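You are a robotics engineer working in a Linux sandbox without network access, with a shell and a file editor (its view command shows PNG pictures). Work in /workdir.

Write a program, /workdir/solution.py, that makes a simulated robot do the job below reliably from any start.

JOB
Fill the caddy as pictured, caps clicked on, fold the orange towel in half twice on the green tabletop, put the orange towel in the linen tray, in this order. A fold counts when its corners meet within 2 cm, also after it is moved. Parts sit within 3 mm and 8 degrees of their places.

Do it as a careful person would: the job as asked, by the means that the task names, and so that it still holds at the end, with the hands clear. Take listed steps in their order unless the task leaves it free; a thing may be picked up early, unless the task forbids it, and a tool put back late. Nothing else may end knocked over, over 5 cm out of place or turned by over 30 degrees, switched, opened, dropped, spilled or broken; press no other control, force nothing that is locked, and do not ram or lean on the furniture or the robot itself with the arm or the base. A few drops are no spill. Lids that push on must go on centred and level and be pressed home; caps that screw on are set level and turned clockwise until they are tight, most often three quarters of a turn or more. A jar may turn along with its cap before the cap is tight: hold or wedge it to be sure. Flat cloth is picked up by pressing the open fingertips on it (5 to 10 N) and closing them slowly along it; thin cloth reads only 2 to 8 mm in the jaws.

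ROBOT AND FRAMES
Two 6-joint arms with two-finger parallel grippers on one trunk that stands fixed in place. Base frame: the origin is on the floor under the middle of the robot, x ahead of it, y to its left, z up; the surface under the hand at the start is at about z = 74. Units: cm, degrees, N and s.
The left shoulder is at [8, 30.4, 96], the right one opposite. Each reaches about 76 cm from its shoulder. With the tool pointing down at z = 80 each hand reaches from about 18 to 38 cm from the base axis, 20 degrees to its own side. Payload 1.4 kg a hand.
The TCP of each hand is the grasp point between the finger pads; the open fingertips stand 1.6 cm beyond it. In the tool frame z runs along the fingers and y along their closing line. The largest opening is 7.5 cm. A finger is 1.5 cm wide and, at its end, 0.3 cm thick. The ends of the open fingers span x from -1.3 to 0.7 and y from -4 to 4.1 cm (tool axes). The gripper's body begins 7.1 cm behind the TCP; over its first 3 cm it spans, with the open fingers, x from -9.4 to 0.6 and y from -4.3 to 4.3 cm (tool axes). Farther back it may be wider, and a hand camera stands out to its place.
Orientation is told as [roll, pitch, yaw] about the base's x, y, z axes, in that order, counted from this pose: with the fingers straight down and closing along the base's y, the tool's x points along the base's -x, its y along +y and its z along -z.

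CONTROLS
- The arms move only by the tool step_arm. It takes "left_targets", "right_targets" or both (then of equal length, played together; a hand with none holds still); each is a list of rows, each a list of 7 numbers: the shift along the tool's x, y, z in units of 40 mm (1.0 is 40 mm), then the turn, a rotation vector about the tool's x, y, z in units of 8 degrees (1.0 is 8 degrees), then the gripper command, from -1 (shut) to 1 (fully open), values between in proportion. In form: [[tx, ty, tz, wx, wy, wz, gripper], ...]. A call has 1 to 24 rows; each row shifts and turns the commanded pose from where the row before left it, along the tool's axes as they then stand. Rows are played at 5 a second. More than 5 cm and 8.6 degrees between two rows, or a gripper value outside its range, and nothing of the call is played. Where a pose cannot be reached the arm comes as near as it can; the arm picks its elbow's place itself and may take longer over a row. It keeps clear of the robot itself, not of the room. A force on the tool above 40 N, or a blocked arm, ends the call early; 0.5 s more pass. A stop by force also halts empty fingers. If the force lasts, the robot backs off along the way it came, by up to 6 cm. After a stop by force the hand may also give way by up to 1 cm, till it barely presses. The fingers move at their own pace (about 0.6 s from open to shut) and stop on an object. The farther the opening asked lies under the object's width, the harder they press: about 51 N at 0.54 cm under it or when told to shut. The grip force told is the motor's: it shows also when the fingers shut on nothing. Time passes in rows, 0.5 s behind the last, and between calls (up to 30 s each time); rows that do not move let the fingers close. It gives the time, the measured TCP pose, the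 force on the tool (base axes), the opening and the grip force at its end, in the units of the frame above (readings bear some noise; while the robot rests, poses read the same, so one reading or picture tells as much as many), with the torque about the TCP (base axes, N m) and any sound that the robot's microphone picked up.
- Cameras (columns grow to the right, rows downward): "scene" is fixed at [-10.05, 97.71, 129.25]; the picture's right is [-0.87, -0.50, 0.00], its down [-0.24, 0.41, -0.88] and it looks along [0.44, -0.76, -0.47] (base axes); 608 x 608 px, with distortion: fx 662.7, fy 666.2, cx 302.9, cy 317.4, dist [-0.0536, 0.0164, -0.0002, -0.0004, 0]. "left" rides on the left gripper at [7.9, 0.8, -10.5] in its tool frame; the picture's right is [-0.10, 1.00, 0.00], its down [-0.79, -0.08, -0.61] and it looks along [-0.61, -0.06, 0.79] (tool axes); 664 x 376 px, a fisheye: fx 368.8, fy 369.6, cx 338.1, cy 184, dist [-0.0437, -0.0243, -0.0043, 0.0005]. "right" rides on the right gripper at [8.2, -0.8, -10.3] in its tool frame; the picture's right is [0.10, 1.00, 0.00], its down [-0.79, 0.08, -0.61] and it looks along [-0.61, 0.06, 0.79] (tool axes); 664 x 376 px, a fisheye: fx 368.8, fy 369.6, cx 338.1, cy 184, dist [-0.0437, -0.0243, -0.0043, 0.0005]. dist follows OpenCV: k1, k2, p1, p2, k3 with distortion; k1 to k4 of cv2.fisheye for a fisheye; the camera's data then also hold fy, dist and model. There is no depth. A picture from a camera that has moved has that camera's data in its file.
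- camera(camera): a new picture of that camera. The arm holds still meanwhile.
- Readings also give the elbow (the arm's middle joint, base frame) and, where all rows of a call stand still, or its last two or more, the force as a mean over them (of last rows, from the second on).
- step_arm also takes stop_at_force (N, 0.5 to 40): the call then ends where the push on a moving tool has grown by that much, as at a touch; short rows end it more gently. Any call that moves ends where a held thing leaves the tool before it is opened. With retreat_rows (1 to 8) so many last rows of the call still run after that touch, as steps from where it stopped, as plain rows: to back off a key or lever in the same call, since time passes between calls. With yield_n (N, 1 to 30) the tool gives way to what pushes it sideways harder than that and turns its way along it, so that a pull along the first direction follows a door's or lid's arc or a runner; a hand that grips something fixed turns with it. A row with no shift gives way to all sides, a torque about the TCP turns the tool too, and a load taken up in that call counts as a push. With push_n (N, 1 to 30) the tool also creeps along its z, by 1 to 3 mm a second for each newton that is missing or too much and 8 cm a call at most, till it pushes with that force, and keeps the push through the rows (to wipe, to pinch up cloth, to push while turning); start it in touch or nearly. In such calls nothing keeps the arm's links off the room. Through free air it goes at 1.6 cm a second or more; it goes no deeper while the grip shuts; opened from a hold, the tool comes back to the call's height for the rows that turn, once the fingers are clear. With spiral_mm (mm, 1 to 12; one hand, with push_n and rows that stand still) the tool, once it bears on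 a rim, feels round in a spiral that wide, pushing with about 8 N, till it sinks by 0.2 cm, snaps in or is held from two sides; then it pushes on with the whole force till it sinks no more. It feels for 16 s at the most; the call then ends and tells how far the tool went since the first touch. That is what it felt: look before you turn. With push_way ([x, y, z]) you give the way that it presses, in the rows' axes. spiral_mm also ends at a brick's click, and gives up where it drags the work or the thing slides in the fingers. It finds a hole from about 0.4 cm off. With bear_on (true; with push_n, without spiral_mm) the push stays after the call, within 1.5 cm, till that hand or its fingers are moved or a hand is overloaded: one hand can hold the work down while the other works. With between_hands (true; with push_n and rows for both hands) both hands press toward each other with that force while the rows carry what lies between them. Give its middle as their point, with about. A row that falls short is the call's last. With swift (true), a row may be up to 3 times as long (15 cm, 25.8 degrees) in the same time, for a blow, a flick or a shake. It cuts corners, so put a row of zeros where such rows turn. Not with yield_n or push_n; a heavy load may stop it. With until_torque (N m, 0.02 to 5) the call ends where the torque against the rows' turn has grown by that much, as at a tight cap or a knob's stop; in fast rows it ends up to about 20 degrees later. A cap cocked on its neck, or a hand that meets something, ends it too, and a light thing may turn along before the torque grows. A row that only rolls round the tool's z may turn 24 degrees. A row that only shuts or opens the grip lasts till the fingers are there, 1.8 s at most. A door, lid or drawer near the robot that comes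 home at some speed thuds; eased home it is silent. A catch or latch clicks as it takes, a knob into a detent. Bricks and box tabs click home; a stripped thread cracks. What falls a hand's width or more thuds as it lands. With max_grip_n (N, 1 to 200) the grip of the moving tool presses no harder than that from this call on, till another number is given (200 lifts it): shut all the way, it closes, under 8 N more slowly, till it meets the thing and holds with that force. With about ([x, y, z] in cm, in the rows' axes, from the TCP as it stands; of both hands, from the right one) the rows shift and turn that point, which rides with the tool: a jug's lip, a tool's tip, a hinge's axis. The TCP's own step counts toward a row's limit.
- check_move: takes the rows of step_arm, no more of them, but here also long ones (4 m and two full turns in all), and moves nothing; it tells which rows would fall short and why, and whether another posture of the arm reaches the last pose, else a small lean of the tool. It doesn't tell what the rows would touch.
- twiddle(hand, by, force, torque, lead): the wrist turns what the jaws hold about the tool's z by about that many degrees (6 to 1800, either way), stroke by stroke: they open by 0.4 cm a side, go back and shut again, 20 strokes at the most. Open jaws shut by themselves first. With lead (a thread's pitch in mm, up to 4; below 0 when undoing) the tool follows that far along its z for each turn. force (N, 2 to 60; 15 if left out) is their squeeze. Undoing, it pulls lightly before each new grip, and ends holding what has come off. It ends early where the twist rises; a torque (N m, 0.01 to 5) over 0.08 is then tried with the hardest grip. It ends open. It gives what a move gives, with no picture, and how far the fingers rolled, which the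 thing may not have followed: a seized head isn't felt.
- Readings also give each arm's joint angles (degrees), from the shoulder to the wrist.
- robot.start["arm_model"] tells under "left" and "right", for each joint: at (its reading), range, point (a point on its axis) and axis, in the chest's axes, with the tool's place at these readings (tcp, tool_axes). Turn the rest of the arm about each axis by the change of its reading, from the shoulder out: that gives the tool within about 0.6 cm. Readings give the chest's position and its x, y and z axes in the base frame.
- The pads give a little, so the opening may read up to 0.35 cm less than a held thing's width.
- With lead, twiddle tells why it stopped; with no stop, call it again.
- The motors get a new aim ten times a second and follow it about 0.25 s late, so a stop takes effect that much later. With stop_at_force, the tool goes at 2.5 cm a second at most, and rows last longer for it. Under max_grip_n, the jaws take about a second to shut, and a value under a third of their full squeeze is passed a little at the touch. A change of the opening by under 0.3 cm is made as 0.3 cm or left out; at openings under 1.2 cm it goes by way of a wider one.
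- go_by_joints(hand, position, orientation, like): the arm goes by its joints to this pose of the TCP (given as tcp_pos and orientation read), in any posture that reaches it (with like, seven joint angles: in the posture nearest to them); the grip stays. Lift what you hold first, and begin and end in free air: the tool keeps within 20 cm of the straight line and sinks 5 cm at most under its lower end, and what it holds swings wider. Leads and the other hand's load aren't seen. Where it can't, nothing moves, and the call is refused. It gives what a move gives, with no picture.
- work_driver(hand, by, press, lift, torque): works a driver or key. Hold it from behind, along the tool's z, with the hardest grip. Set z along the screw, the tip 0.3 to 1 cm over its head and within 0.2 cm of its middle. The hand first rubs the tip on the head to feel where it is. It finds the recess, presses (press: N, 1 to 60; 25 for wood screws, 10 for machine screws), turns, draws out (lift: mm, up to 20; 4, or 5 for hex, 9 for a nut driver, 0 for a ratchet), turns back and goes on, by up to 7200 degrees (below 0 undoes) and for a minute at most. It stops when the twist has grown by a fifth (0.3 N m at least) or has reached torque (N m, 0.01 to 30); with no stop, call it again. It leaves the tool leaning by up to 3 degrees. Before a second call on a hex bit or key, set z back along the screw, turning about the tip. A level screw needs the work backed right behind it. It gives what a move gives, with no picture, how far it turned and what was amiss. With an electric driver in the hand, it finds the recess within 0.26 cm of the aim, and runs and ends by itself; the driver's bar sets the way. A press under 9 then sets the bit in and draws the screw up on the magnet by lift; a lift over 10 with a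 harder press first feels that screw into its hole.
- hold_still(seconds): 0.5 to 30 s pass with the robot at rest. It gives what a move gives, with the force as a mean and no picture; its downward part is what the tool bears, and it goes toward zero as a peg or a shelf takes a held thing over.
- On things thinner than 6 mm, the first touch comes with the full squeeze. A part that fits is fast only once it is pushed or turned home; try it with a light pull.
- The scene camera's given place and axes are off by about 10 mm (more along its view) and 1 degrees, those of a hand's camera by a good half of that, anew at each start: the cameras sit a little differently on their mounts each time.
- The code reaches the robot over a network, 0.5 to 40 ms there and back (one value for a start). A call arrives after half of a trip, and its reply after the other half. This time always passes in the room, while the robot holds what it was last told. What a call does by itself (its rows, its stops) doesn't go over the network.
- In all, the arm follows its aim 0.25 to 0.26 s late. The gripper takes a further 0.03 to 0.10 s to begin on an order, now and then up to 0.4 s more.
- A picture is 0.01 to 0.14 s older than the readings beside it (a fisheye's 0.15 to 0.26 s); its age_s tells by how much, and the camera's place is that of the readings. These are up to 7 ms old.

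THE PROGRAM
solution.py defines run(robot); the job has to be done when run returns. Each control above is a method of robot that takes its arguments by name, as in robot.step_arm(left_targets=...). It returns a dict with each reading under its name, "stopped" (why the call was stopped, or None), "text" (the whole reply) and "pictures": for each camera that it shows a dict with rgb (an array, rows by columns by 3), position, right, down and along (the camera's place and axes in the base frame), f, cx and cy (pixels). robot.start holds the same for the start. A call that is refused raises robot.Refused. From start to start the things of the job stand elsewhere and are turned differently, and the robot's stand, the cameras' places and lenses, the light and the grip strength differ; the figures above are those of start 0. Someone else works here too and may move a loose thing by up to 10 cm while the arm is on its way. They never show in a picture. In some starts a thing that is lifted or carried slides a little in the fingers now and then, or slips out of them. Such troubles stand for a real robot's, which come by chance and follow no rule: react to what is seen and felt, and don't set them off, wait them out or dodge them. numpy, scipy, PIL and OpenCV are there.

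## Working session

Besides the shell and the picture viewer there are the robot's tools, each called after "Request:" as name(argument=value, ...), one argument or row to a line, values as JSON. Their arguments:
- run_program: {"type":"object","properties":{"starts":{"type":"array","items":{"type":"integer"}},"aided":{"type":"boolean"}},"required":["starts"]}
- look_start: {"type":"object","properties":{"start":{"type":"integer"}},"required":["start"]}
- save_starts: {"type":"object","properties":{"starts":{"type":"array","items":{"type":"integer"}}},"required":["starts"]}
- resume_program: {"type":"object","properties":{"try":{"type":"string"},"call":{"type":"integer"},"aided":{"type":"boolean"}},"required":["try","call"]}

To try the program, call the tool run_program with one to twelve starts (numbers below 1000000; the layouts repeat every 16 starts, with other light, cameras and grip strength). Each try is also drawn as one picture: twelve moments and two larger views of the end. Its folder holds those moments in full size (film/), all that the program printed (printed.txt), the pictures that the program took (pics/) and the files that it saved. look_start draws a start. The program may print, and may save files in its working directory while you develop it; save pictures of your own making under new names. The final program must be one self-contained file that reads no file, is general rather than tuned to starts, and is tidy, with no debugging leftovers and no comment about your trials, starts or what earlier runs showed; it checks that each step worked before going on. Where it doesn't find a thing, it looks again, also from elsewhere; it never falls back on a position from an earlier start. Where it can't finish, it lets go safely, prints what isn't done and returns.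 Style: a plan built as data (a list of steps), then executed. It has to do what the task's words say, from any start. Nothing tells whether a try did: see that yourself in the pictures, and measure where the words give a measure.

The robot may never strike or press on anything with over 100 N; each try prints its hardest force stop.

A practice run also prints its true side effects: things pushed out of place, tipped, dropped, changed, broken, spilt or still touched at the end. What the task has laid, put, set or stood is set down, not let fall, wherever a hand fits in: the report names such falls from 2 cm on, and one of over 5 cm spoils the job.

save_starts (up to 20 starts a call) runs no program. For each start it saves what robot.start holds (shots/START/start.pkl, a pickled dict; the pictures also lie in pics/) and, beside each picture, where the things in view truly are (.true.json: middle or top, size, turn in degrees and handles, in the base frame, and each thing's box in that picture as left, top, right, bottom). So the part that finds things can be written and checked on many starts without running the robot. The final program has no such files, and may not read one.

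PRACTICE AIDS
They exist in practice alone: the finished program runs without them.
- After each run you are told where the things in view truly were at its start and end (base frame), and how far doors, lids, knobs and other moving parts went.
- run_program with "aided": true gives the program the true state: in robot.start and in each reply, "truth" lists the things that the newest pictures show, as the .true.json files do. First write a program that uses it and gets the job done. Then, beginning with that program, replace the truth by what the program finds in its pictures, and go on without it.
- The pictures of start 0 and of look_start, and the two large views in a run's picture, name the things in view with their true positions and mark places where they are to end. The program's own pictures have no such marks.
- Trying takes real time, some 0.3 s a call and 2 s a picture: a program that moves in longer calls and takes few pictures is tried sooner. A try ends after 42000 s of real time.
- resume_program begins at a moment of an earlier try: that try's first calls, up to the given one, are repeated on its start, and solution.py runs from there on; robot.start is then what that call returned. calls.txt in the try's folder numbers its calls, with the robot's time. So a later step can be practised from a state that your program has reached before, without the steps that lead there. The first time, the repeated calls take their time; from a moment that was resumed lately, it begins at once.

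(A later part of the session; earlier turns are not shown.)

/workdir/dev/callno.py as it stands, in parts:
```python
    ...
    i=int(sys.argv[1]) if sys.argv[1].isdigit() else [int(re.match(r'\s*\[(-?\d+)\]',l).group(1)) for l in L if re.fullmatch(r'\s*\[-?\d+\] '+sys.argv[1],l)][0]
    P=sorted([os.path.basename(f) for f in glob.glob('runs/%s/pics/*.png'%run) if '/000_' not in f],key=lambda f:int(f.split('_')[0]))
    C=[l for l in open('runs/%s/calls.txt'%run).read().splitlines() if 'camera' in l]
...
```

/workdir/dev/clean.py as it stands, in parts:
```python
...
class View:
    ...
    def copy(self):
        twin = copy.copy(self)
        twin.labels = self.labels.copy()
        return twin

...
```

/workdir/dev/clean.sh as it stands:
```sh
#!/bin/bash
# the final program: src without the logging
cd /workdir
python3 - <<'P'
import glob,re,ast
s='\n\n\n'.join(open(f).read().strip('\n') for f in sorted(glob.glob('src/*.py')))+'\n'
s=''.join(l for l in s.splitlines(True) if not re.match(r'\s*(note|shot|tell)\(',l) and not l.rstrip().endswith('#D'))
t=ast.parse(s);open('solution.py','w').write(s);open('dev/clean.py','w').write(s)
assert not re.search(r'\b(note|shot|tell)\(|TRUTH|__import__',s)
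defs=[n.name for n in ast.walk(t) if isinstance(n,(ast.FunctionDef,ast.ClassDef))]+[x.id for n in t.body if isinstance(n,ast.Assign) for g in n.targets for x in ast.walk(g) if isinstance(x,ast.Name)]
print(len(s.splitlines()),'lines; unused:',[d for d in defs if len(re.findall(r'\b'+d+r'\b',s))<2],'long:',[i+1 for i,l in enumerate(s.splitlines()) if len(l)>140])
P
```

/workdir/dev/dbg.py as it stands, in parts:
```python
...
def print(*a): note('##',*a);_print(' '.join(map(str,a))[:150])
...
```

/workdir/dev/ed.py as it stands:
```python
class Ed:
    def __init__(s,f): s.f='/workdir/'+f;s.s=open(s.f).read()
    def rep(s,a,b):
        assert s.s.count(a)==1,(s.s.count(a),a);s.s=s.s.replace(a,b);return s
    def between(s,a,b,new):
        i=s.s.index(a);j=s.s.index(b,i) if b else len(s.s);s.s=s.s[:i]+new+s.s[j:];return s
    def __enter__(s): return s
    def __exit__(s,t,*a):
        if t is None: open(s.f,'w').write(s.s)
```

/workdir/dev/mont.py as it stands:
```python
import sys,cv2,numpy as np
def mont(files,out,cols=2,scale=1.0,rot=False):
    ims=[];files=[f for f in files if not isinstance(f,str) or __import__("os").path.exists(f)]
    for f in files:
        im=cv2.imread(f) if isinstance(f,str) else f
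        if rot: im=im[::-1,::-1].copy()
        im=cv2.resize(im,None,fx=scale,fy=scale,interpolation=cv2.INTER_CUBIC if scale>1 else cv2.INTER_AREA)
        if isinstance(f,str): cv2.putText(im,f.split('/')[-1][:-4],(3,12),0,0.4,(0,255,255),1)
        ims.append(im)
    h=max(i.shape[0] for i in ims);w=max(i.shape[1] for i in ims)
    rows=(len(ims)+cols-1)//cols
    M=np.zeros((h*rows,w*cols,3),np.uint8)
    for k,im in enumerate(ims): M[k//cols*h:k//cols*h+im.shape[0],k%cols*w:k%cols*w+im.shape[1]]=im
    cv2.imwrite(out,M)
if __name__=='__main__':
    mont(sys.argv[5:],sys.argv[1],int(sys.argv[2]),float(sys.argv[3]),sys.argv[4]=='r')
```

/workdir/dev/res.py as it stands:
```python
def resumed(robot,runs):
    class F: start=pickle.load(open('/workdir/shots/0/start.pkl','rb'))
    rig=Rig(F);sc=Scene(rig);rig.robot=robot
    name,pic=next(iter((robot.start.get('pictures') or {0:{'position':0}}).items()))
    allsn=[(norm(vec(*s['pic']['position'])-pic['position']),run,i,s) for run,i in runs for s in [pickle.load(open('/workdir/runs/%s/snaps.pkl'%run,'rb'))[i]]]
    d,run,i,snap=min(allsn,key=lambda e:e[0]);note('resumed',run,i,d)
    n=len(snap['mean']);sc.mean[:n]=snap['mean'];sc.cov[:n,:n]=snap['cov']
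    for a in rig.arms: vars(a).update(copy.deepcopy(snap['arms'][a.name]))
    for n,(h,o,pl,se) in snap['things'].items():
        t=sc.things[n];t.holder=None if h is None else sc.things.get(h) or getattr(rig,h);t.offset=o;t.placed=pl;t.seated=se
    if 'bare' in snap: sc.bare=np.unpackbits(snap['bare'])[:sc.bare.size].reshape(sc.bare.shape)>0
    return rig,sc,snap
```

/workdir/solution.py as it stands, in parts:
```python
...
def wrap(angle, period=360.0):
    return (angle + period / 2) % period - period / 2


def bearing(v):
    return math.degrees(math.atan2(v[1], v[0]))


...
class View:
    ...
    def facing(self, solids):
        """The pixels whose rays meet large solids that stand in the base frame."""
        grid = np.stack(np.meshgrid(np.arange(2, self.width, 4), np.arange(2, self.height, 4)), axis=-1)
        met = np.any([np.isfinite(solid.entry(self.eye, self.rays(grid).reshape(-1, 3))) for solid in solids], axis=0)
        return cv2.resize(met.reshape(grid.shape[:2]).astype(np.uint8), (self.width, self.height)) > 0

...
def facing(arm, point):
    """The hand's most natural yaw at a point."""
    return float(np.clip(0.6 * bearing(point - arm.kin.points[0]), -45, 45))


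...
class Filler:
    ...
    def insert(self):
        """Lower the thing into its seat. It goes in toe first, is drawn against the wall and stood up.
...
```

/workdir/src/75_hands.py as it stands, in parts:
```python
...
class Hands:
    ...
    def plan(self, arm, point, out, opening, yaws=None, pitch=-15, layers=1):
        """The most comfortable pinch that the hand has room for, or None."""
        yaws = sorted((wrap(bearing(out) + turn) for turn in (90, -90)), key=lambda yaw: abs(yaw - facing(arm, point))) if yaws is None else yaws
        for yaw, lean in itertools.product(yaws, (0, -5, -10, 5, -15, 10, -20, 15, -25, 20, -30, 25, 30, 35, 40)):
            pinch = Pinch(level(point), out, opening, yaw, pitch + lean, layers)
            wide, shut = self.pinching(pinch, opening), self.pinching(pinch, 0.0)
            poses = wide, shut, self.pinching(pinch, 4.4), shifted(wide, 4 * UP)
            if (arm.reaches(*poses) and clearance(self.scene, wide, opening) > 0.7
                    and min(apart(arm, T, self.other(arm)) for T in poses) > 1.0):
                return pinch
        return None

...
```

```bash
cd /workdir && python3 - <<'P'
import sys; sys.path.insert(0,'dev')
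from ed import Ed
with Ed('src/75_hands.py') as e:
    e.rep('''        yaws = sorted((wrap(bearing(out) + turn) for turn in (90, -90)), key=lambda yaw: abs(yaw - facing(arm, point))) if yaws is None else yaws
''','''        if yaws is None:
            yaws = sorted((wrap(bearing(out) + turn) for turn in (90, -90)), key=lambda yaw: abs(yaw - facing(arm, point)))
''')
P
dev/clean.sh; sed -n 1,40p solution.py; cat src/75_hands.py
```

```text
2559 lines; unused: [] long: []
import copy
import functools
import itertools
import math
from collections import namedtuple

import cv2
import numpy as np
from scipy import ndimage
from scipy.optimize import lsq_linear
from scipy.spatial import ConvexHull
from scipy.spatial.distance import cdist
from scipy.spatial.transform import Rotation

TABLE_Z = 74.0
UP = np.array([0.0, 0.0, 1.0])
HANDS = ("left", "right")
TOOL_DOWN = np.diag([-1.0, 1.0, -1.0])


class Trouble(Exception):
    """A step did not work out."""


class Stopped(Trouble):
    """The robot ended a move early."""


class Undone(Trouble):
    """The work that a step builds on has to be done again."""


# ---------------------------------------------------------------- geometry

def vec(*values):
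    return np.array(values, float)


def unit(v):
    return v / np.maximum(np.linalg.norm(v, axis=-1, keepdims=True), 1e-9)
# ---------------------------------------------------------------- hands on cloth

TIP = vec(-0.12, 0.0, 1.65)
PRESS = 6.0

# A pinch: where the finger on the cloth stands, the way to the other finger, how far off that one starts,
# the hand's yaw and pitch, and the number of layers to take.
Pinch = namedtuple("Pinch", "point out opening yaw pitch layers")


def level(point, z=TABLE_Z):
    return vec(point[0], point[1], z)


def hand_at(tip, yaw, roll=0.0, pitch=0.0):
    """The hand with its fingertips at a point, rolled about a level line along its yaw."""
    R = tool_axes(roll, 0, yaw) @ TOOL_DOWN @ tool_axes(0, pitch, 0)
    return pose(vec(*tip) - R @ TIP, R)


def within_twist(arm, point, yaw):
    """The nearest yaw that the wrist can turn to at a point."""
    straight = bearing(point - arm.kin.points[0])
    return straight + float(np.clip(wrap(yaw - straight), -110, 110))


def tip_of(arm):
    return apply(arm.pose(), TIP)


def leant_out(arm, T, margin=3.0, hinged=False):
    """A pose leant about the fingertips, away from the shoulder, as far as the arm needs to reach it.

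    A hinged hand only rolls, so that cloth still hangs straight from it.
    """
    tip = T @ pose(TIP)
    axis = cross(unit((tip[:3, 3] - arm.kin.points[0]) * (1, 1, 0)), UP)
    if hinged:
        axis = unit(T[:3, 0] * (1, 1, 0) * (T[:3, 0] @ axis))
    for lean in (*range(0, 80, 2), *range(-2, -30, -2)):
        leant = nudged(tip, np.r_[0, 0, 0, math.radians(lean) * axis]) @ pose(-TIP)
        if arm.reaches(leant, margin=margin):
            return leant
    raise Trouble(f"the {arm.name} hand cannot reach {tip[:3, 3].round(1)}")


class Hands:
    """Moves the two hands past each other, and pinches up cloth."""

    def __init__(self, rig, scene):
        self.rig, self.scene = rig, scene

    def other(self, arm):
        return self.rig.left if arm is self.rig.right else self.rig.right

    def steer(self, goals, step=2.5, hinged=False, **options):
        """Take the fingertips on straight lines through lists of poses."""
        poses = {arm: [arm.pose()] for arm in goals}
        for ends in zip(*goals.values()):
            ends = {arm: leant_out(arm, T, 2.0, hinged) for arm, T in zip(goals, ends)}
            count = max(steps_between(poses[arm][-1], T, step) for arm, T in ends.items())
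            for arm, T in ends.items():
                A, B = poses[arm][-1] @ pose(TIP), T @ pose(TIP)
                poses[arm] += [leant_out(arm, blend(A, B, (i + 1) / count) @ pose(-TIP), 0.5, hinged) for i in range(count)]
        paths = {arm: arm.along(poses[arm][1:]) for arm in goals}
        arm = next(iter(goals))
        theirs = paths.get(self.other(arm), itertools.repeat(None))
        gap = min(apart(arm, T, self.other(arm), q) for T, q in zip(poses[arm][1:], theirs))
        if gap < 2:  #D
            note("APART", gap)
        if gap < 0:
            raise Trouble("the hands would meet")
        for arm in goals:
            gaps = [clearance(self.scene, T, arm.opening, (self.scene.tray,)) for T in poses[arm]]
            if min(gaps) < 1:  #D
                note("NEAR", arm.name, min(gaps), poses[arm][np.argmin(gaps)][:3, 3])
            if min(gaps) < min(gaps[0], 0) - 0.5:
                raise Trouble(f"something is in the {arm.name} hand's way")
        self.rig.play(paths, **options)

    def stand_by(self, arm):
        park(self.rig, arm)

    @staticmethod
    def pinching(pinch, width):
        """The hand in a pinch, at a width of its jaws. It is rolled so that the outer finger is on the table."""
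        side = np.sign(heading(pinch.yaw + 90) @ pinch.out)
        slope = 0.44 * pinch.layers / max(width, 4.4)
        middle = pinch.point + (pinch.out * math.sqrt(1 - slope ** 2) + UP * slope) * width / 2
        return hand_at(middle, pinch.yaw, -side * math.degrees(math.asin(slope)), pinch.pitch)

    def plan(self, arm, point, out, opening, yaws=None, pitch=-15, layers=1):
        """The most comfortable pinch that the hand has room for, or None."""
        if yaws is None:
            yaws = sorted((wrap(bearing(out) + turn) for turn in (90, -90)), key=lambda yaw: abs(yaw - facing(arm, point)))
        for yaw, lean in itertools.product(yaws, (0, -5, -10, 5, -15, 10, -20, 15, -25, 20, -30, 25, 30, 35, 40)):
            pinch = Pinch(level(point), out, opening, yaw, pitch + lean, layers)
            wide, shut = self.pinching(pinch, opening), self.pinching(pinch, 0.0)
            poses = wide, shut, self.pinching(pinch, 4.4), shifted(wide, 4 * UP)
            if (arm.reaches(*poses) and clearance(self.scene, wide, opening) > 0.7
                    and min(apart(arm, T, self.other(arm)) for T in poses) > 1.0):
                return pinch
        return None

    def hover(self, arm, pinch, height):
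        """Come in from the hand's own side, to a height above a pinch."""
        T = shifted(self.pinching(pinch, pinch.opening), height * UP)
        aside = unit((tip_of(arm) - T[:3, 3]) * (1, 1, 0)) * min(5.0, norm((tip_of(arm) - T[:3, 3])[:2]))
        self.steer({arm: [*filter(arm.reaches, [shifted(T, aside + 3 * UP)]), T]}, 3.0, opening=pinch.opening, rest=2)

    def pinch(self, arm, pinch):
        """Pin the cloth with one finger and sweep its edge up with the other. Returns whether the hand holds it."""
        rig = self.rig
        rig.move(arm, self.pinching(pinch, pinch.opening), 0.7)
        rig.play({arm: [arm.goal] * 2}, push=-PRESS * UP, rest=1, max_grip_n=200)
        for _ in range(4):
            widths = np.linspace(arm.opening, 0, 2 + int(arm.opening / 0.45))[1:]
            try:
                rig.play({arm: arm.along([self.pinching(pinch, width) for width in widths])}, 0.0, -PRESS * UP, rest=2)
                break
            except Stopped:
                note("STOP", arm.name, arm.force, arm.width, tip_of(arm))
                arm.adrift, arm.opening = False, arm.width
        rig.play({arm: [arm.goal] + arm.line(shifted(self.pinching(pinch, 0.0), 2 * UP), 0.7, arm.goal)}, rest=1)
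        note("pinched", arm.name, pinch.point[:2], round(pinch.yaw), pinch.pitch, arm.width)
        return self.holds(arm)

    def let_go(self, pinches):
        """Open as the pinches were shut, so that the inner fingers stay put and the edges fall flat. Then rise."""
        opening = min(pinch.opening for pinch in pinches.values())
        widths = np.linspace(0, opening, 11)[1:]
        self.rig.play({arm: arm.along([leant_out(arm, self.pinching(pinch, width), 0.5) for width in widths])
                       for arm, pinch in pinches.items()}, opening, rest=4)
        self.steer({arm: [shifted(arm.pose(), 3 * UP)] for arm in pinches}, 1.0, rest=2)

    @staticmethod
    def holds(arm):
        return arm.opening < 0.1 and 0.12 < arm.width < 3.5
```

Request:
run_program(
  starts=[92,69,71,77],
)

```text
start 92: the program ran to its end; ended at 1986 s after 1064 calls; force stops 0; side effects: none; picture: runs/090_start92/film.png
truly, at the start (base frame, cm): shampoo bottle middle [28.2, -6.1, 79.1], turned 131.0 degrees; shower gel bottle middle [21.8, 31.4, 79.1], turned -20.0 degrees; conditioner bottle middle [22.7, 44.1, 79.1], turned -147.0 degrees; tooth mug middle [35.7, 23.8, 77.5], turned 44.0 degrees; guest soap middle [30.1, 35.9, 75.1], turned -178.0 degrees; small nail brush middle [37.3, -1.3, 75.2], turned 174.0 degrees; shower coin middle [46.7, 1.6, 75.8], turned -109.0 degrees; blue bottle cap middle [22.4, 23.8, 75.0], turned -30.0 degrees; green bottle cap middle [24.7, 17.0, 75.0], turned -99.0 degrees; pink bottle cap middle [53.0, 41.3, 75.0], turned 118.0 degrees; orange towel middle [40.5, -23.9, 76.1], its own corners [[37.6, -18.9, 74.2], [50.9, -28.2, 74.3], [46.0, -35.7, 75.1], [27.9, -13.4, 74.3]], 26% lying open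; green tabletop top [52.0, -16.0, 74.0], turned 90.0 degrees; kit basket top [46.3, -58.1, 74.4], turned -71.0 degrees; shower caddy middle [50.0, 21.5, 75.7], turned -90.0 degrees; token holder middle [46.9, 1.5, 74.7], turned -109.0 degrees; leaflet middle [71.0, 19.4, 87.3], turned -94.0 degrees
truly, at the end (base frame, cm): shampoo bottle middle [53.2, 28.7, 79.9], turned 156.0 degrees; shower gel bottle middle [53.3, 22.5, 79.9], turned -60.0 degrees; conditioner bottle middle [53.3, 16.3, 79.9], turned -166.0 degrees; tooth mug middle [46.9, 29.3, 78.3], turned 53.0 degrees; guest soap middle [46.8, 23.2, 75.9], turned 90.0 degrees; small nail brush middle [46.8, 16.4, 76.1], turned -90.0 degrees; shower coin middle [53.4, 11.9, 76.1], turned -90.0 degrees; blue bottle cap middle [53.2, 28.7, 84.9], turned 66.0 degrees; green bottle cap middle [53.3, 22.5, 84.9], turned -48.0 degrees; pink bottle cap middle [53.3, 16.3, 84.9], turned 100.0 degrees; orange towel middle [45.0, -58.6, 75.6], its own corners [[33.0, -58.1, 76.7], [31.6, -55.7, 74.9], [31.1, -56.1, 75.4], [30.9, -55.5, 75.9]], 27% lying open; green tabletop top [52.0, -16.0, 74.0], turned 90.0 degrees; kit basket top [45.7, -58.3, 74.4], turned -72.0 degrees; linen tray middle [45.7, -58.3, 76.2], turned -72.0 degrees; shower caddy middle [50.0, 21.5, 75.7], turned -90.0 degrees
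fold the towel again: the towel's edges do not meet
spread the towel: the arm did not follow
All done.

start 69: the program ran to its end; ended at 1079 s after 608 calls; force stops 0; side effects: none; picture: runs/090_start69/film.png
truly, at the start (base frame, cm): shampoo bottle middle [40.8, 48.7, 79.1], turned -102.0 degrees; shower gel bottle middle [39.7, 38.6, 79.1], turned -61.0 degrees; conditioner bottle middle [42.8, 18.5, 79.1], turned 176.0 degrees; tooth mug middle [32.6, 51.9, 77.5], turned 15.0 degrees; guest soap middle [33.6, 62.7, 75.1], turned -150.0 degrees; small nail brush middle [26.9, 22.4, 75.2], turned -50.0 degrees; shower coin middle [42.4, 28.9, 75.8], turned -113.0 degrees; blue bottle cap middle [49.3, 56.6, 75.0], turned 50.0 degrees; green bottle cap middle [35.4, 31.1, 75.0], turned 165.0 degrees; pink bottle cap middle [29.6, 39.9, 75.0], turned 172.0 degrees; orange towel middle [50.1, -6.4, 76.1], its own corners [[49.3, -0.8, 74.2], [58.5, -14.3, 74.3], [51.1, -19.2, 75.3], [43.6, 4.9, 74.3]], 26% lying open; green tabletop top [57.0, 4.0, 74.0], turned 90.0 degrees; kit basket top [39.9, -37.8, 74.4], turned -92.0 degrees; token holder middle [42.6, 28.8, 74.7], turned -113.0 degrees; linen tray middle [39.9, -37.8, 76.2], turned -92.0 degrees
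truly, at the end (base frame, cm): shampoo bottle middle [58.3, 48.6, 79.9], turned -105.0 degrees; shower gel bottle middle [58.3, 42.5, 79.9], turned -62.0 degrees; conditioner bottle middle [58.3, 36.4, 79.9], turned -163.0 degrees; tooth mug middle [52.0, 49.3, 78.3], turned 5.0 degrees; guest soap middle [51.8, 43.2, 75.9], turned -90.0 degrees; small nail brush middle [51.8, 36.5, 76.1], turned 90.0 degrees; shower coin middle [58.3, 31.8, 76.1], turned -90.0 degrees; blue bottle cap middle [58.3, 48.6, 84.9], turned 20.0 degrees; green bottle cap middle [58.3, 42.5, 84.9], turned 172.0 degrees; pink bottle cap middle [58.3, 36.4, 84.9], turned 131.0 degrees; orange towel middle [39.9, -37.7, 75.7], its own corners [[29.6, -30.1, 74.7], [28.5, -29.1, 76.9], [28.5, -29.2, 74.9], [28.2, -31.5, 75.3]], 26% lying open; green tabletop top [57.0, 4.0, 74.0], turned 90.0 degrees; kit basket top [39.9, -37.7, 74.4], turned -92.0 degrees; linen tray middle [39.9, -37.7, 76.2], turned -92.0 degrees; token holder middle [42.2, 29.2, 74.7], turned -112.0 degrees; shower caddy middle [55.0, 41.5, 75.7], turned -90.0 degrees
soap: it does not show where it was
soap: it sits askew
coin holder: stopped in row 12 (left hand): the held thing left the tool; the commanded pose is now the measured one
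All done.

start 71: the program ran to its end; ended at 4058 s after 2160 calls; force stops 0; side effects: none; picture: runs/090_start71/film.png
truly, at the start (base frame, cm): shampoo bottle middle [31.9, 37.2, 79.1], turned 161.0 degrees; shower gel bottle middle [33.5, 44.5, 79.1], turned -62.0 degrees; conditioner bottle middle [42.3, 34.4, 79.1], turned -65.0 degrees; tooth mug middle [36.8, 25.3, 77.5], turned 148.0 degrees; guest soap middle [44.3, 19.5, 75.1], turned 107.0 degrees; small nail brush middle [47.6, 43.1, 75.2], turned -40.0 degrees; shower coin middle [50.4, 5.7, 75.8], turned -66.0 degrees; blue bottle cap middle [35.0, 15.4, 75.0], turned -60.0 degrees; green bottle cap middle [50.1, 35.2, 75.0], turned 43.0 degrees; pink bottle cap middle [52.5, -0.1, 75.0], turned -100.0 degrees; orange towel middle [54.8, -13.9, 76.1], its own corners [[54.0, -8.1, 74.2], [62.9, -21.8, 74.3], [55.5, -26.9, 75.0], [47.4, -3.0, 74.3]], 25% lying open; green tabletop top [62.0, -11.0, 74.0], turned 90.0 degrees; kit basket top [47.6, -45.5, 74.4], turned -89.0 degrees; token holder middle [50.6, 5.8, 74.7], turned -66.0 degrees; linen tray middle [47.6, -45.5, 76.2], turned -89.0 degrees
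truly, at the end (base frame, cm): shampoo bottle middle [63.2, 33.7, 79.9], turned 135.0 degrees; shower gel bottle middle [63.2, 27.5, 79.9], turned -82.0 degrees; conditioner bottle middle [63.1, 21.3, 79.9], turned -95.0 degrees; tooth mug middle [56.8, 34.3, 78.3], turned 154.0 degrees; guest soap middle [56.6, 28.2, 75.9], turned 91.0 degrees; small nail brush middle [56.5, 21.5, 76.1], turned -90.0 degrees; shower coin middle [59.6, 19.9, 74.9], turned 5.0 degrees; blue bottle cap middle [63.2, 33.7, 84.9], turned -39.0 degrees; green bottle cap middle [63.2, 27.5, 84.9], turned 45.0 degrees; pink bottle cap middle [41.0, -45.5, 77.3], turned 37.0 degrees; orange towel middle [47.0, -46.1, 75.7], its own corners [[32.4, -41.6, 74.7], [35.9, -40.1, 75.4], [36.5, -39.7, 74.7], [35.2, -39.9, 76.8]], 28% lying open; green tabletop top [62.0, -11.0, 74.0], turned 90.0 degrees; kit basket top [47.3, -45.8, 74.4], turned -90.0 degrees; linen tray middle [47.3, -45.8, 76.2], turned -90.0 degrees; shower caddy middle [59.8, 26.5, 75.7], turned -90.0 degrees
pink cap: it has not clicked
pink cap: it does not show where it was
pink cap: the fingers missed it
pink cap: it has not clicked
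pink cap: the fingers missed it
pink cap: the fingers missed it
pink cap: stopped in row 3 (left hand): the held thing left the tool; the commanded pose is now the measured one
seat the pink cap: the pink cap is not to be found
seat the pink cap: the pink cap is not to be found
brush: the left hand cannot reach [56.4 20.8 81.2]
coin: the fingers missed it
coin: it does not show where it was
coin holder: it does not show where it was
coin holder: it does not show where it was
coin holder: it does not show where it was
coin holder: it does not show where it was
stand the coin holder aside: the coin holder could not be moved
spread the towel: the right hand gets no hold of the towel
spread the towel: the right hand gets no hold of the towel
spread the towel: the left hand gets no hold of the towel
spread the towel: the towel will not spread
spread the towel: stopped in row 5 (right hand): the held thing left the tool; the commanded pose is now the measured one
fold the towel again: the towel's edges do not meet
Not done: seat the pink cap

start 77: the program ran to its end; ended at 812 s after 476 calls; force stops 0; side effects: none; picture: runs/090_start77/film.png
truly, at the start (base frame, cm): shampoo bottle middle [37.0, 59.0, 79.1], turned 76.0 degrees; shower gel bottle middle [47.1, 9.5, 79.1], turned -134.0 degrees; conditioner bottle middle [37.0, 51.1, 79.1], turned -163.0 degrees; tooth mug middle [36.3, 10.5, 77.5], turned -70.0 degrees; guest soap middle [37.3, 33.3, 75.1], turned -106.0 degrees; small nail brush middle [45.2, 51.9, 75.2], turned -83.0 degrees; shower coin middle [38.3, 24.5, 75.8], turned -57.0 degrees; blue bottle cap middle [26.8, 36.3, 75.0], turned -127.0 degrees; green bottle cap middle [30.0, 29.5, 75.0], turned 172.0 degrees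; pink bottle cap middle [33.9, 45.2, 75.0], turned -31.0 degrees; orange towel middle [49.5, -11.0, 76.0], its own corners [[45.7, -6.5, 74.2], [60.5, -13.3, 74.3], [57.0, -21.8, 74.6], [37.1, -4.7, 74.3]], 26% lying open; green tabletop top [57.0, -1.0, 74.0], turned 90.0 degrees; kit basket top [43.4, -33.1, 74.4], turned -92.0 degrees; token holder middle [38.5, 24.6, 74.7], turned -57.0 degrees; shower caddy middle [55.0, 36.5, 75.7], turned -90.0 degrees; linen tray middle [43.4, -33.1, 76.2], turned -92.0 degrees
truly, at the end (base frame, cm): shampoo bottle middle [58.2, 43.7, 79.9], turned 56.0 degrees; shower gel bottle middle [58.2, 37.5, 79.9], turned -105.0 degrees; conditioner bottle middle [58.3, 31.3, 79.9], turned 175.0 degrees; tooth mug middle [51.9, 44.3, 78.3], turned -39.0 degrees; guest soap middle [51.8, 38.2, 75.9], turned -90.0 degrees; small nail brush middle [51.8, 31.5, 76.1], turned -90.0 degrees; shower coin middle [58.2, 26.9, 76.1], turned -89.0 degrees; blue bottle cap middle [58.2, 43.7, 84.9], turned -180.0 degrees; green bottle cap middle [58.2, 37.5, 84.9], turned -148.0 degrees; pink bottle cap middle [58.3, 31.3, 84.9], turned -51.0 degrees; orange towel middle [41.9, -32.8, 75.6], its own corners [[30.4, -25.0, 75.4], [30.2, -25.0, 76.2], [31.8, -24.9, 76.5], [30.2, -24.9, 74.9]], 26% lying open; green tabletop top [57.0, -1.0, 74.0], turned 90.0 degrees; kit basket top [43.1, -33.2, 74.4], turned -93.0 degrees; linen tray middle [43.1, -33.2, 76.2], turned -93.0 degrees; token holder middle [37.8, 24.6, 74.7], turned -58.0 degrees; shower caddy middle [54.9, 36.5, 75.7], turned -90.0 degrees
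soap: it has been moved
All done.
```

```bash
cd /workdir; ls runs/090_start71 runs/090_start71/film; ls runs/090_start71/pics | wc -l; ls runs/090_start71/pics | head -5; head -c 1500 runs/090_start71/calls.txt; ls dev; cat dev/mm.py; cat dev/ov.py
```

```text
runs/090_start71:
calls.txt
film
film.png
pics
printed.txt
solution.py

runs/090_start71/film:
00_0s.png
01_79s.png
02_213s.png
03_411s.png
04_706s.png
05_969s.png
06_1481s.png
07_2020s.png
08_2487s.png
09_2910s.png
10_3578s.png
11_4058s.png
984
000_left.json
000_left.png
000_right.json
000_right.png
000_scene.json
1 1.3 s go_by_joints
2 4.3 s step_arm
3 5.0 s go_by_joints
4 5.7 s go_by_joints
5 8.0 s step_arm
6 8.0 s camera
7 13.6 s step_arm
8 13.6 s camera
9 17.0 s step_arm
10 17.0 s camera
11 22.2 s step_arm
12 22.2 s camera
13 25.0 s step_arm
14 25.0 s camera
15 27.6 s step_arm
16 27.7 s camera
17 29.6 s step_arm
18 30.3 s step_arm
19 33.2 s step_arm
20 34.7 s step_arm
21 34.7 s camera
22 39.5 s step_arm
23 39.5 s camera
24 41.7 s step_arm
25 41.7 s camera
26 42.7 s step_arm
27 45.6 s step_arm
28 45.6 s camera
29 47.2 s step_arm
30 49.5 s step_arm
31 51.0 s step_arm
32 52.5 s step_arm
33 52.5 s camera
34 57.7 s step_arm
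35 57.7 s camera
36 59.9 s step_arm
37 59.9 s camera
38 62.5 s step_arm
39 62.5 s camera
40 66.1 s step_arm
41 67.7 s step_arm
42 67.7 s camera
43 72.5 s step_arm
44 72.5 s camera
45 74.5 s step_arm
46 74.5 s camera
47 75.8 s step_arm
48 78.7 s step_arm
49 78.8 s camera
50 80.2 s step_arm
51 82.5 s step_arm
52 83.9 s step_arm
53 85.4 s step_arm
54 85.4 s camera
55 90.7 s step_arm
56 90.7 s camera
57 93.7 s step_arm
58 93.7 s camera
59 96.4 s step_arm
60 96.4 s camera
61 100.2 s step_arm
62 101.7 s step_arm
63 101.7 s camera
64 106.5 s step_arm
65 106.5 s camera
66 108.6 s step_arm
67 108.6 s camera
68 109.7 s step_arm
69 112.7 s step_arm
70 112.7 s camera
71 114.2 s step_arm
72 116.3 s step_arm
73 117.6 s step_arm
74 119.2 s step_arm
75 119.2 s camera
76 124.9 s step_arm
77 124.9 s camera
78 128.6 s step_arm
79 128.6 s camera
80 130.7 s step_arm
81 130.7 s camera
82 80_towel_v1.py
80_towel_v2.py
80_towel_v3.py
LAY.pkl
_run.py
a1.py
a10.py
a11.py
a12.py
a13.py
a14.py
a15.py
a16.py
a17.py
a18.py
a19.py
a2.py
a20.py
a21.py
a22.py
a23.py
a24.py
a3.py
a4.py
a5.py
a6.py
a7.py
a8.py
a9.py
b.sh
b1.py
b2.py
b3.py
b4.py
base0.py
build.sh
c1.py
c2.py
c3.py
c4.py
c5.py
c6.py
c7.py
callno.py
clean.py
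clean.sh
d1.py
d2.py
d3.py
dbg.py
e1.py
e10.py
e11.py
e12.py
e13.py
e14.py
e15.py
e16.py
e17.py
e18.py
e19.py
e2.py
e20.py
e21.py
e22.py
e23.py
e24.py
e25.py
e26.py
e27.py
e28.py
e29.py
e3.py
e30.py
e31.py
e32.py
e33.py
e34.py
e35.py
e36.py
e37.py
e38.py
e39.py
e4.py
e40.py
e41.py
e42.py
e43.py
e44.py
e45.py
e46.py
e47.py
e48.py
e49.py
e5.py
e6.py
e7.py
e8.py
e9.py
ed.py
f1.py
f2.py
f3.py
f4.py
f5.py
fb.sh
full.py
g1.py
g2.py
g3.py
h1.py
k1.py
k2.py
k3.py
k4.py
k5.py
k6.py
k7.py
lab2.py
lab3.py
lab4.py
lab5.py
lab6.py
lay.py
lay2.py
lay3.py
lay4.py
lay5.py
lay6.py
lay7.py
lay8.py
lay9.py
lg.sh
mc.py
mm.py
mont.py
ms.py
old_80_towel_twopass.txt
ov.py
reach.py
res.py
rig0.py
rp.py
sfm.py
side.py
sum.py
t1.py
tc.py
tdbg.py
tl.sh
tw.py
vt.py
"""mm.py RUNNO COLS SCALE r4 s2 ... : montage of hand (upright) and cropped scene pictures"""
import sys,glob;sys.path.insert(0,'/workdir/dev')
from mont import mont
import cv2
R=glob.glob('/workdir/runs/%s*/'%sys.argv[1])[0];ims=[]
for k in sys.argv[4:]:
    im=cv2.imread(R+'%s%03d.%s'%(k[0].lower(),int(k[1:]),'jpg' if k[0]=='o' else 'png'))
    if im is None: continue
    im=im[::-1,::-1].copy() if k[0]=='r' else im if k[0]=='o' else cv2.resize(im[0:344] if k[0]=='S' else im[130:400,70:547],(664,376))
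    cv2.putText(im,k,(3,16),0,0.6,(0,255,255),1);ims.append(im)
mont(ims,'/workdir/v/m.png',int(sys.argv[2]),float(sys.argv[3]))
"""offline views from a run's snapshots"""
import glob,pickle,sys,os,re,functools
sys.path.insert(0,'/workdir/dev')
from mont import mont
for f in sorted(glob.glob('/workdir/src/*.py')): exec(open(f).read())
def note(*a): pass
np.set_printoptions(suppress=True,linewidth=200,precision=2)
exec(open('/workdir/dev/res.py').read().replace("pickle.load(open('/workdir/runs/%s/snaps.pkl'%run,'rb'))","snaps(run)"))
@functools.cache
def snaps(run): return pickle.load(open('/workdir/runs/%s/snaps.pkl'%run,'rb'))
def oldview(run,i):
    run=glob.glob('/workdir/runs/%s*'%run)[0].split('/')[-1];s=snaps(run)[i]
    class Rb:
        start={}
        def camera(camera): return {'pictures':{camera:dict(s['pic'],rgb=cv2.imread('/workdir/runs/%s/r%03d.png'%(run,i))[...,::-1])}}
    rig,sc,snap=resumed(Rb,[(run,i)]);return sc.look(getattr(rig,s['arm']))
def world(run,i):
    s=snaps(run)[i]
    class Rb:
        start={}
        def camera(camera): return {'pictures':{camera:dict(s['pic'],rgb=cv2.imread('/workdir/runs/%s/r%03d.png'%(run,i))[...,::-1])}}
    return resumed(Rb,[(run,i)])
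def stepsnap(run,name):
    return [int(re.search(r'\[(\d+)',l).group(1)) for l in open('/workdir/runs/%s/log.txt'%run) if 'STEP '+name in l]
FULL=[r for r in ['072_start45','073_start50','073_start55','081_start64','081_start70','086_start65','086_start67','087_start68','087_start74','088_start72','088_start75','089_start73','089_start76','089_start78','089_start79'] if os.path.getsize('/workdir/runs/%s/snaps.pkl'%r)]
```

View /workdir/runs/090_start71/film.png

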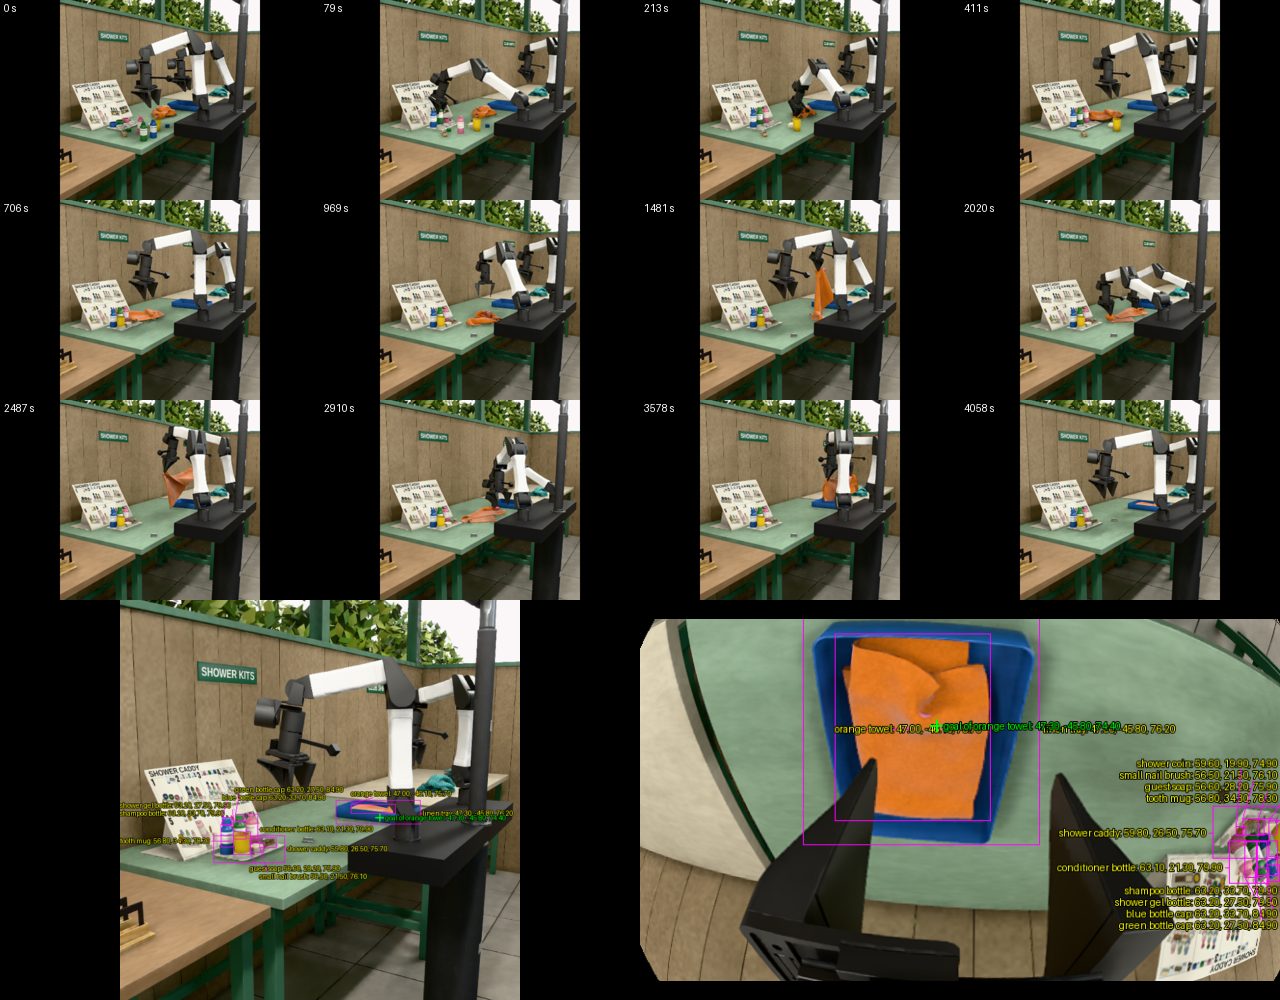

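```bash
cd /workdir && ls runs/090_start71/pics | grep png | sed -n '1,12p'; cat runs/090_start71/pics/006_left.json 2>/dev/null | head -50; cat dev/mont.py; cat runs/090_start71/printed.txt; cat dev/full.py; cat dev/dbg.py; cat dev/tdbg.py
```

```text
000_left.png
000_right.png
000_scene.png
007_left.png
010_left.png
012_left.png
015_left.png
017_left.png
020_left.png
026_left.png
029_left.png
031_left.png
import sys,cv2,numpy as np
def mont(files,out,cols=2,scale=1.0,rot=False):
    ims=[];files=[f for f in files if not isinstance(f,str) or __import__("os").path.exists(f)]
    for f in files:
        im=cv2.imread(f) if isinstance(f,str) else f
        if rot: im=im[::-1,::-1].copy()
        im=cv2.resize(im,None,fx=scale,fy=scale,interpolation=cv2.INTER_CUBIC if scale>1 else cv2.INTER_AREA)
        if isinstance(f,str): cv2.putText(im,f.split('/')[-1][:-4],(3,12),0,0.4,(0,255,255),1)
        ims.append(im)
    h=max(i.shape[0] for i in ims);w=max(i.shape[1] for i in ims)
    rows=(len(ims)+cols-1)//cols
    M=np.zeros((h*rows,w*cols,3),np.uint8)
    for k,im in enumerate(ims): M[k//cols*h:k//cols*h+im.shape[0],k%cols*w:k%cols*w+im.shape[1]]=im
    cv2.imwrite(out,M)
if __name__=='__main__':
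    mont(sys.argv[5:],sys.argv[1],int(sys.argv[2]),float(sys.argv[3]),sys.argv[4]=='r')
pink cap: it has not clicked
pink cap: it does not show where it was
pink cap: the fingers missed it
pink cap: it has not clicked
pink cap: the fingers missed it
pink cap: the fingers missed it
pink cap: stopped in row 3 (left hand): the held thing left the tool; the commanded pose is now the measured one
seat the pink cap: the pink cap is not to be found
seat the pink cap: the pink cap is not to be found
brush: the left hand cannot reach [56.4 20.8 81.2]
coin: the fingers missed it
coin: it does not show where it was
coin holder: it does not show where it was
coin holder: it does not show where it was
coin holder: it does not show where it was
coin holder: it does not show where it was
stand the coin holder aside: the coin holder could not be moved
spread the towel: the right hand gets no hold of the towel
spread the towel: the right hand gets no hold of the towel
spread the towel: the left hand gets no hold of the towel
spread the towel: the towel will not spread
spread the towel: stopped in row 5 (right hand): the held thing left the tool; the commanded pose is now the measured one
fold the towel again: the towel's edges do not meet
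Not done: seat the pink cap
def gap():
    C=truec()[:,:2];return round(float(cdist(C,C).max()),1)
_tell=tell
def tell(label=''): _tell(label+(' MAX %s'%gap() if 'orange towel' in TRUTH and gap()<12 else ''))
_finit=Folder.__init__
def _finit2(self,*a): _finit(self,*a);adopt(self,TDBG.get('snap'))
Folder.__init__=_finit2
def go_on(robot,runs=(),first=None,last=None,tries=None):
    global Scene
    rig,sc,snap=begin(robot,runs);TDBG['snap']=snap;S=Scene;Scene=lambda r:sc;steps=plan(rig);Scene=S;n=[s.name for s in steps]
    steps=steps[n.index(first) if first else 0:n.index(last)+1 if last else None];n=[s.name for s in steps]
    steps=[s._replace(needs=s.needs if s.needs in n else None,tries=tries or s.tries) for s in steps]
    try: print('left:',execute(steps))
    finally: dump()
import time,pickle
np.set_printoptions(suppress=True,linewidth=250,precision=2)
NAMES={'caddy':'shower caddy','blue bottle':'shampoo bottle','green bottle':'shower gel bottle','pink bottle':'conditioner bottle','mug':'tooth mug','blue cap':'blue bottle cap','green cap':'green bottle cap','pink cap':'pink bottle cap','soap':'guest soap','brush':'small nail brush','coin holder':'token holder','coin':'shower coin'}
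TRUTH={};SNAPS=[];KEYS=set()
_print=print;LOG=open('log.txt','w')
def note(*a): _print('  [%d]'%(len(SNAPS)-1),*a,file=LOG,flush=True)
def print(*a): note('##',*a);_print(' '.join(map(str,a))[:150])
def snapshot(sc):
    return dict(bare=np.packbits(sc.bare),mean=sc.mean.copy(),cov=sc.cov.copy(),arms={a.name:{k:copy.deepcopy(v) for k,v in vars(a).items() if k not in('errors','index','kin')} for a in sc.rig.arms},
        things={n:(t.holder.name if t.holder else None,t.offset,t.placed,t.seated) for n,t in sc.things.items()})
_look=Scene.look
def _look2(self,arm):
    rb=self.rig.robot;snap=snapshot(self);snap['arm']=arm.name
    class P:
        def camera(s,camera):
            p=rb.camera(camera=camera);snap['truth']=p.get('truth',[]);snap['pic']={k:v for k,v in p['pictures'][camera].items() if k!='rgb'};return p
    self.rig.robot=P()
    try: v=_look(self,arm)
    finally: self.rig.robot=rb
    for t in snap['truth']: TRUTH[t['name']]=t
    v.number=len(SNAPS);SNAPS.append(snap);cv2.imwrite('r%03d.png'%v.number,v.rgb[...,::-1].astype(np.uint8));return v
Scene.look=_look2
_update=Scene.update
def _update2(self,view,wanted=None):
    seen=_update(self,view,wanted)
    im=np.ascontiguousarray(view.rgb[...,::-1].astype(np.uint8))
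    for t in self.things.values():
        if t.found:
            for x in outline(view,t.shape,t.pose(),self.around(view,t))[1]: cv2.circle(im,tuple(np.rint(x*16).astype(int)),10,(0,0,255) if t in seen else (255,255,0),-1,cv2.LINE_AA,4)
    cv2.imwrite('o%03d.jpg'%view.number,im[::-1,::-1])
    return seen
Scene.update=_update2
_take=Rig.take
def _take2(self,reply):
    new=[k for k in reply if not k.startswith(('left','right','chest')) and k not in('stopped','text','t','pictures','truth','stops so far')]
    if new: note('REPLY t',reply.get('t'),{k:reply[k] for k in new})
    _take(self,reply)
Rig.take=_take2
def tru(n): return np.array(TRUTH[NAMES[n]]['centre']) if NAMES[n] in TRUTH else np.zeros(3)
def dump(): pickle.dump(SNAPS,open('snaps.pkl','wb'))
TDBG={'n':0,'k':0,'obj':None}
class Counted:
    def __init__(s,robot): s.r=robot
    def __getattr__(s,name):
        f=getattr(s.r,name)
        if name in('start','Refused'): return f
        def g(**k):
            TDBG['n']+=1;r=f(**k)
            for t in r.get('truth') or []: TRUTH[t['name']]=t
            return r
        return g
_snapshot=snapshot
def snapshot(sc):
    d=_snapshot(sc);d['call']=TDBG['n']+1;o=TDBG['obj']
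    if o is not None:
        d['state']={k:copy.deepcopy({a.name:x and tuple(x) for a,x in v.items()} if k=='taken' else v) for k,v in vars(o).items() if k not in('rig','scene','hands','left','right','arms','poor_folds')}
    return d
def note(*a): _print('  [%d c%d]'%(len(SNAPS)-1,SNAPS[-1]['call'] if SNAPS else 0),*a,file=LOG,flush=True)
def truec(): return np.array(TRUTH['orange towel']['own_corners'])
def tell(label=''):
    t=TRUTH.get('orange towel');rig=TDBG['rig'];f=lambda v:' '.join('%.1f'%x for x in v)
    hands=['L',f(tip_of(rig.left)),rig.left.width,'R',f(tip_of(rig.right)),rig.right.width]
    if t is None: return note(label,*hands)
    C=truec();note(label,' | '.join(map(f,C)),'sides',f(np.linalg.norm(C-np.roll(C,-1,0),axis=1)),'open',t['lies_open'],*hands)
def shot(label=''):
    r=TDBG['rig'].robot.camera(camera='scene');cv2.imwrite('s%03d.png'%TDBG['k'],np.asarray(r['pictures']['scene']['rgb'])[...,::-1]);tell('s%d %s'%(TDBG['k'],label));TDBG['k']+=1
def begin(robot,runs=()):
    """a fresh rig, or the state of the snapshot that the try is resumed from"""
    if len(robot.start.get('pictures') or ())>1:
        rig=Rig(Counted(robot));TDBG['rig']=rig;return rig,Scene(rig),None
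    if not robot.start.get('pictures'):
        rig,sc,snap=resumed(robot,[RESUME[:2]]);rig.robot=Counted(robot);TDBG['rig']=rig;TDBG['n']=RESUME[2]
        for a in rig.arms: a.read(robot.start);a.restart(a.q);a.adrift=True;a.opening=a.width
        for a in rig.arms: rig.rise(a,a.pose()[2,3]+3)
        for t in snap['truth']: TRUTH[t['name']]=t
        return rig,sc,snap
    name,pic=next(iter(robot.start['pictures'].items()))
    def unlike(run,i): return np.abs(cv2.imread('/workdir/runs/%s/r%03d.png'%(run,i))[...,::-1].astype(float)-pic['rgb']).mean()
    close=[(run,i) for run in runs for i,s in enumerate(pickle.load(open('/workdir/runs/%s/snaps.pkl'%run,'rb'))) if norm(vec(*s['pic']['position'])-pic['position'])<0.3]
    rig,sc,snap=resumed(robot,[min(close,key=lambda e:unlike(*e))]);rig.robot=Counted(robot);TDBG['rig']=rig;TDBG['n']=snap.get('call',0)
    for t in snap['truth']: TRUTH[t['name']]=t
    return rig,sc,snap
def adopt(obj,snap):
    TDBG['obj']=obj
    for k,v in (snap or {}).get('state',{}).items(): setattr(obj,k,{getattr(obj.rig,a):x and Corner(*x) for a,x in v.items()} if k=='taken' else v)
    return obj
```

```bash
cd /workdir && cat > dev/pm.py <<'P'
"""pm.py RUN COLS SCALE i j-k ... : montage of a run's own pictures (by running number, upright)"""
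import sys,glob,json,cv2;sys.path.insert(0,'/workdir/dev')
from mont import mont
def pics(run):
    R=glob.glob('/workdir/runs/%s*/'%run)[0]
    return sorted((f for f in glob.glob(R+'pics/*.png') if not f.split('/')[-1].startswith('000_')),key=lambda f:int(f.split('/')[-1].split('_')[0]))
if __name__=='__main__':
    F=pics(sys.argv[1]);ims=[]
    for k in sys.argv[4:]:
        a=list(map(int,k.split('-')))
        for i in range(a[0],a[min(1,len(a)-1)]+1,a[2] if len(a)>2 else 1):
            if i>=len(F): continue
            im=cv2.imread(F[i]);im=im if 'scene' in F[i] else im[::-1,::-1].copy()
            if 'scene' in F[i]: im=cv2.resize(im[130:400,70:547],(664,376))
            cv2.putText(im,'%d %s'%(i,F[i].split('_')[-1][0]),(3,22),0,0.8,(0,255,255),2);ims.append(im)
    mont(ims,'/workdir/v/m.png',int(sys.argv[2]),float(sys.argv[3]));print(len(F))
P
cat runs/090_start71/pics/007_left.json; python3 dev/pm.py 090_start71 4 0.6 40-63
```

```text
{"position": [28.18, 28.91, 106.55], "right": [0.1029, 0.9947, 0.0012], "down": [0.7821, -0.0816, 0.6178], "along": [0.6146, -0.0627, -0.7864], "f": 368.8, "cx": 338.1, "cy": 184.0, "fy": 369.6, "dist": [-0.0437, -0.0243, -0.0043, 0.0005], "model": "fisheye", "age_s": 0.206}489
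```

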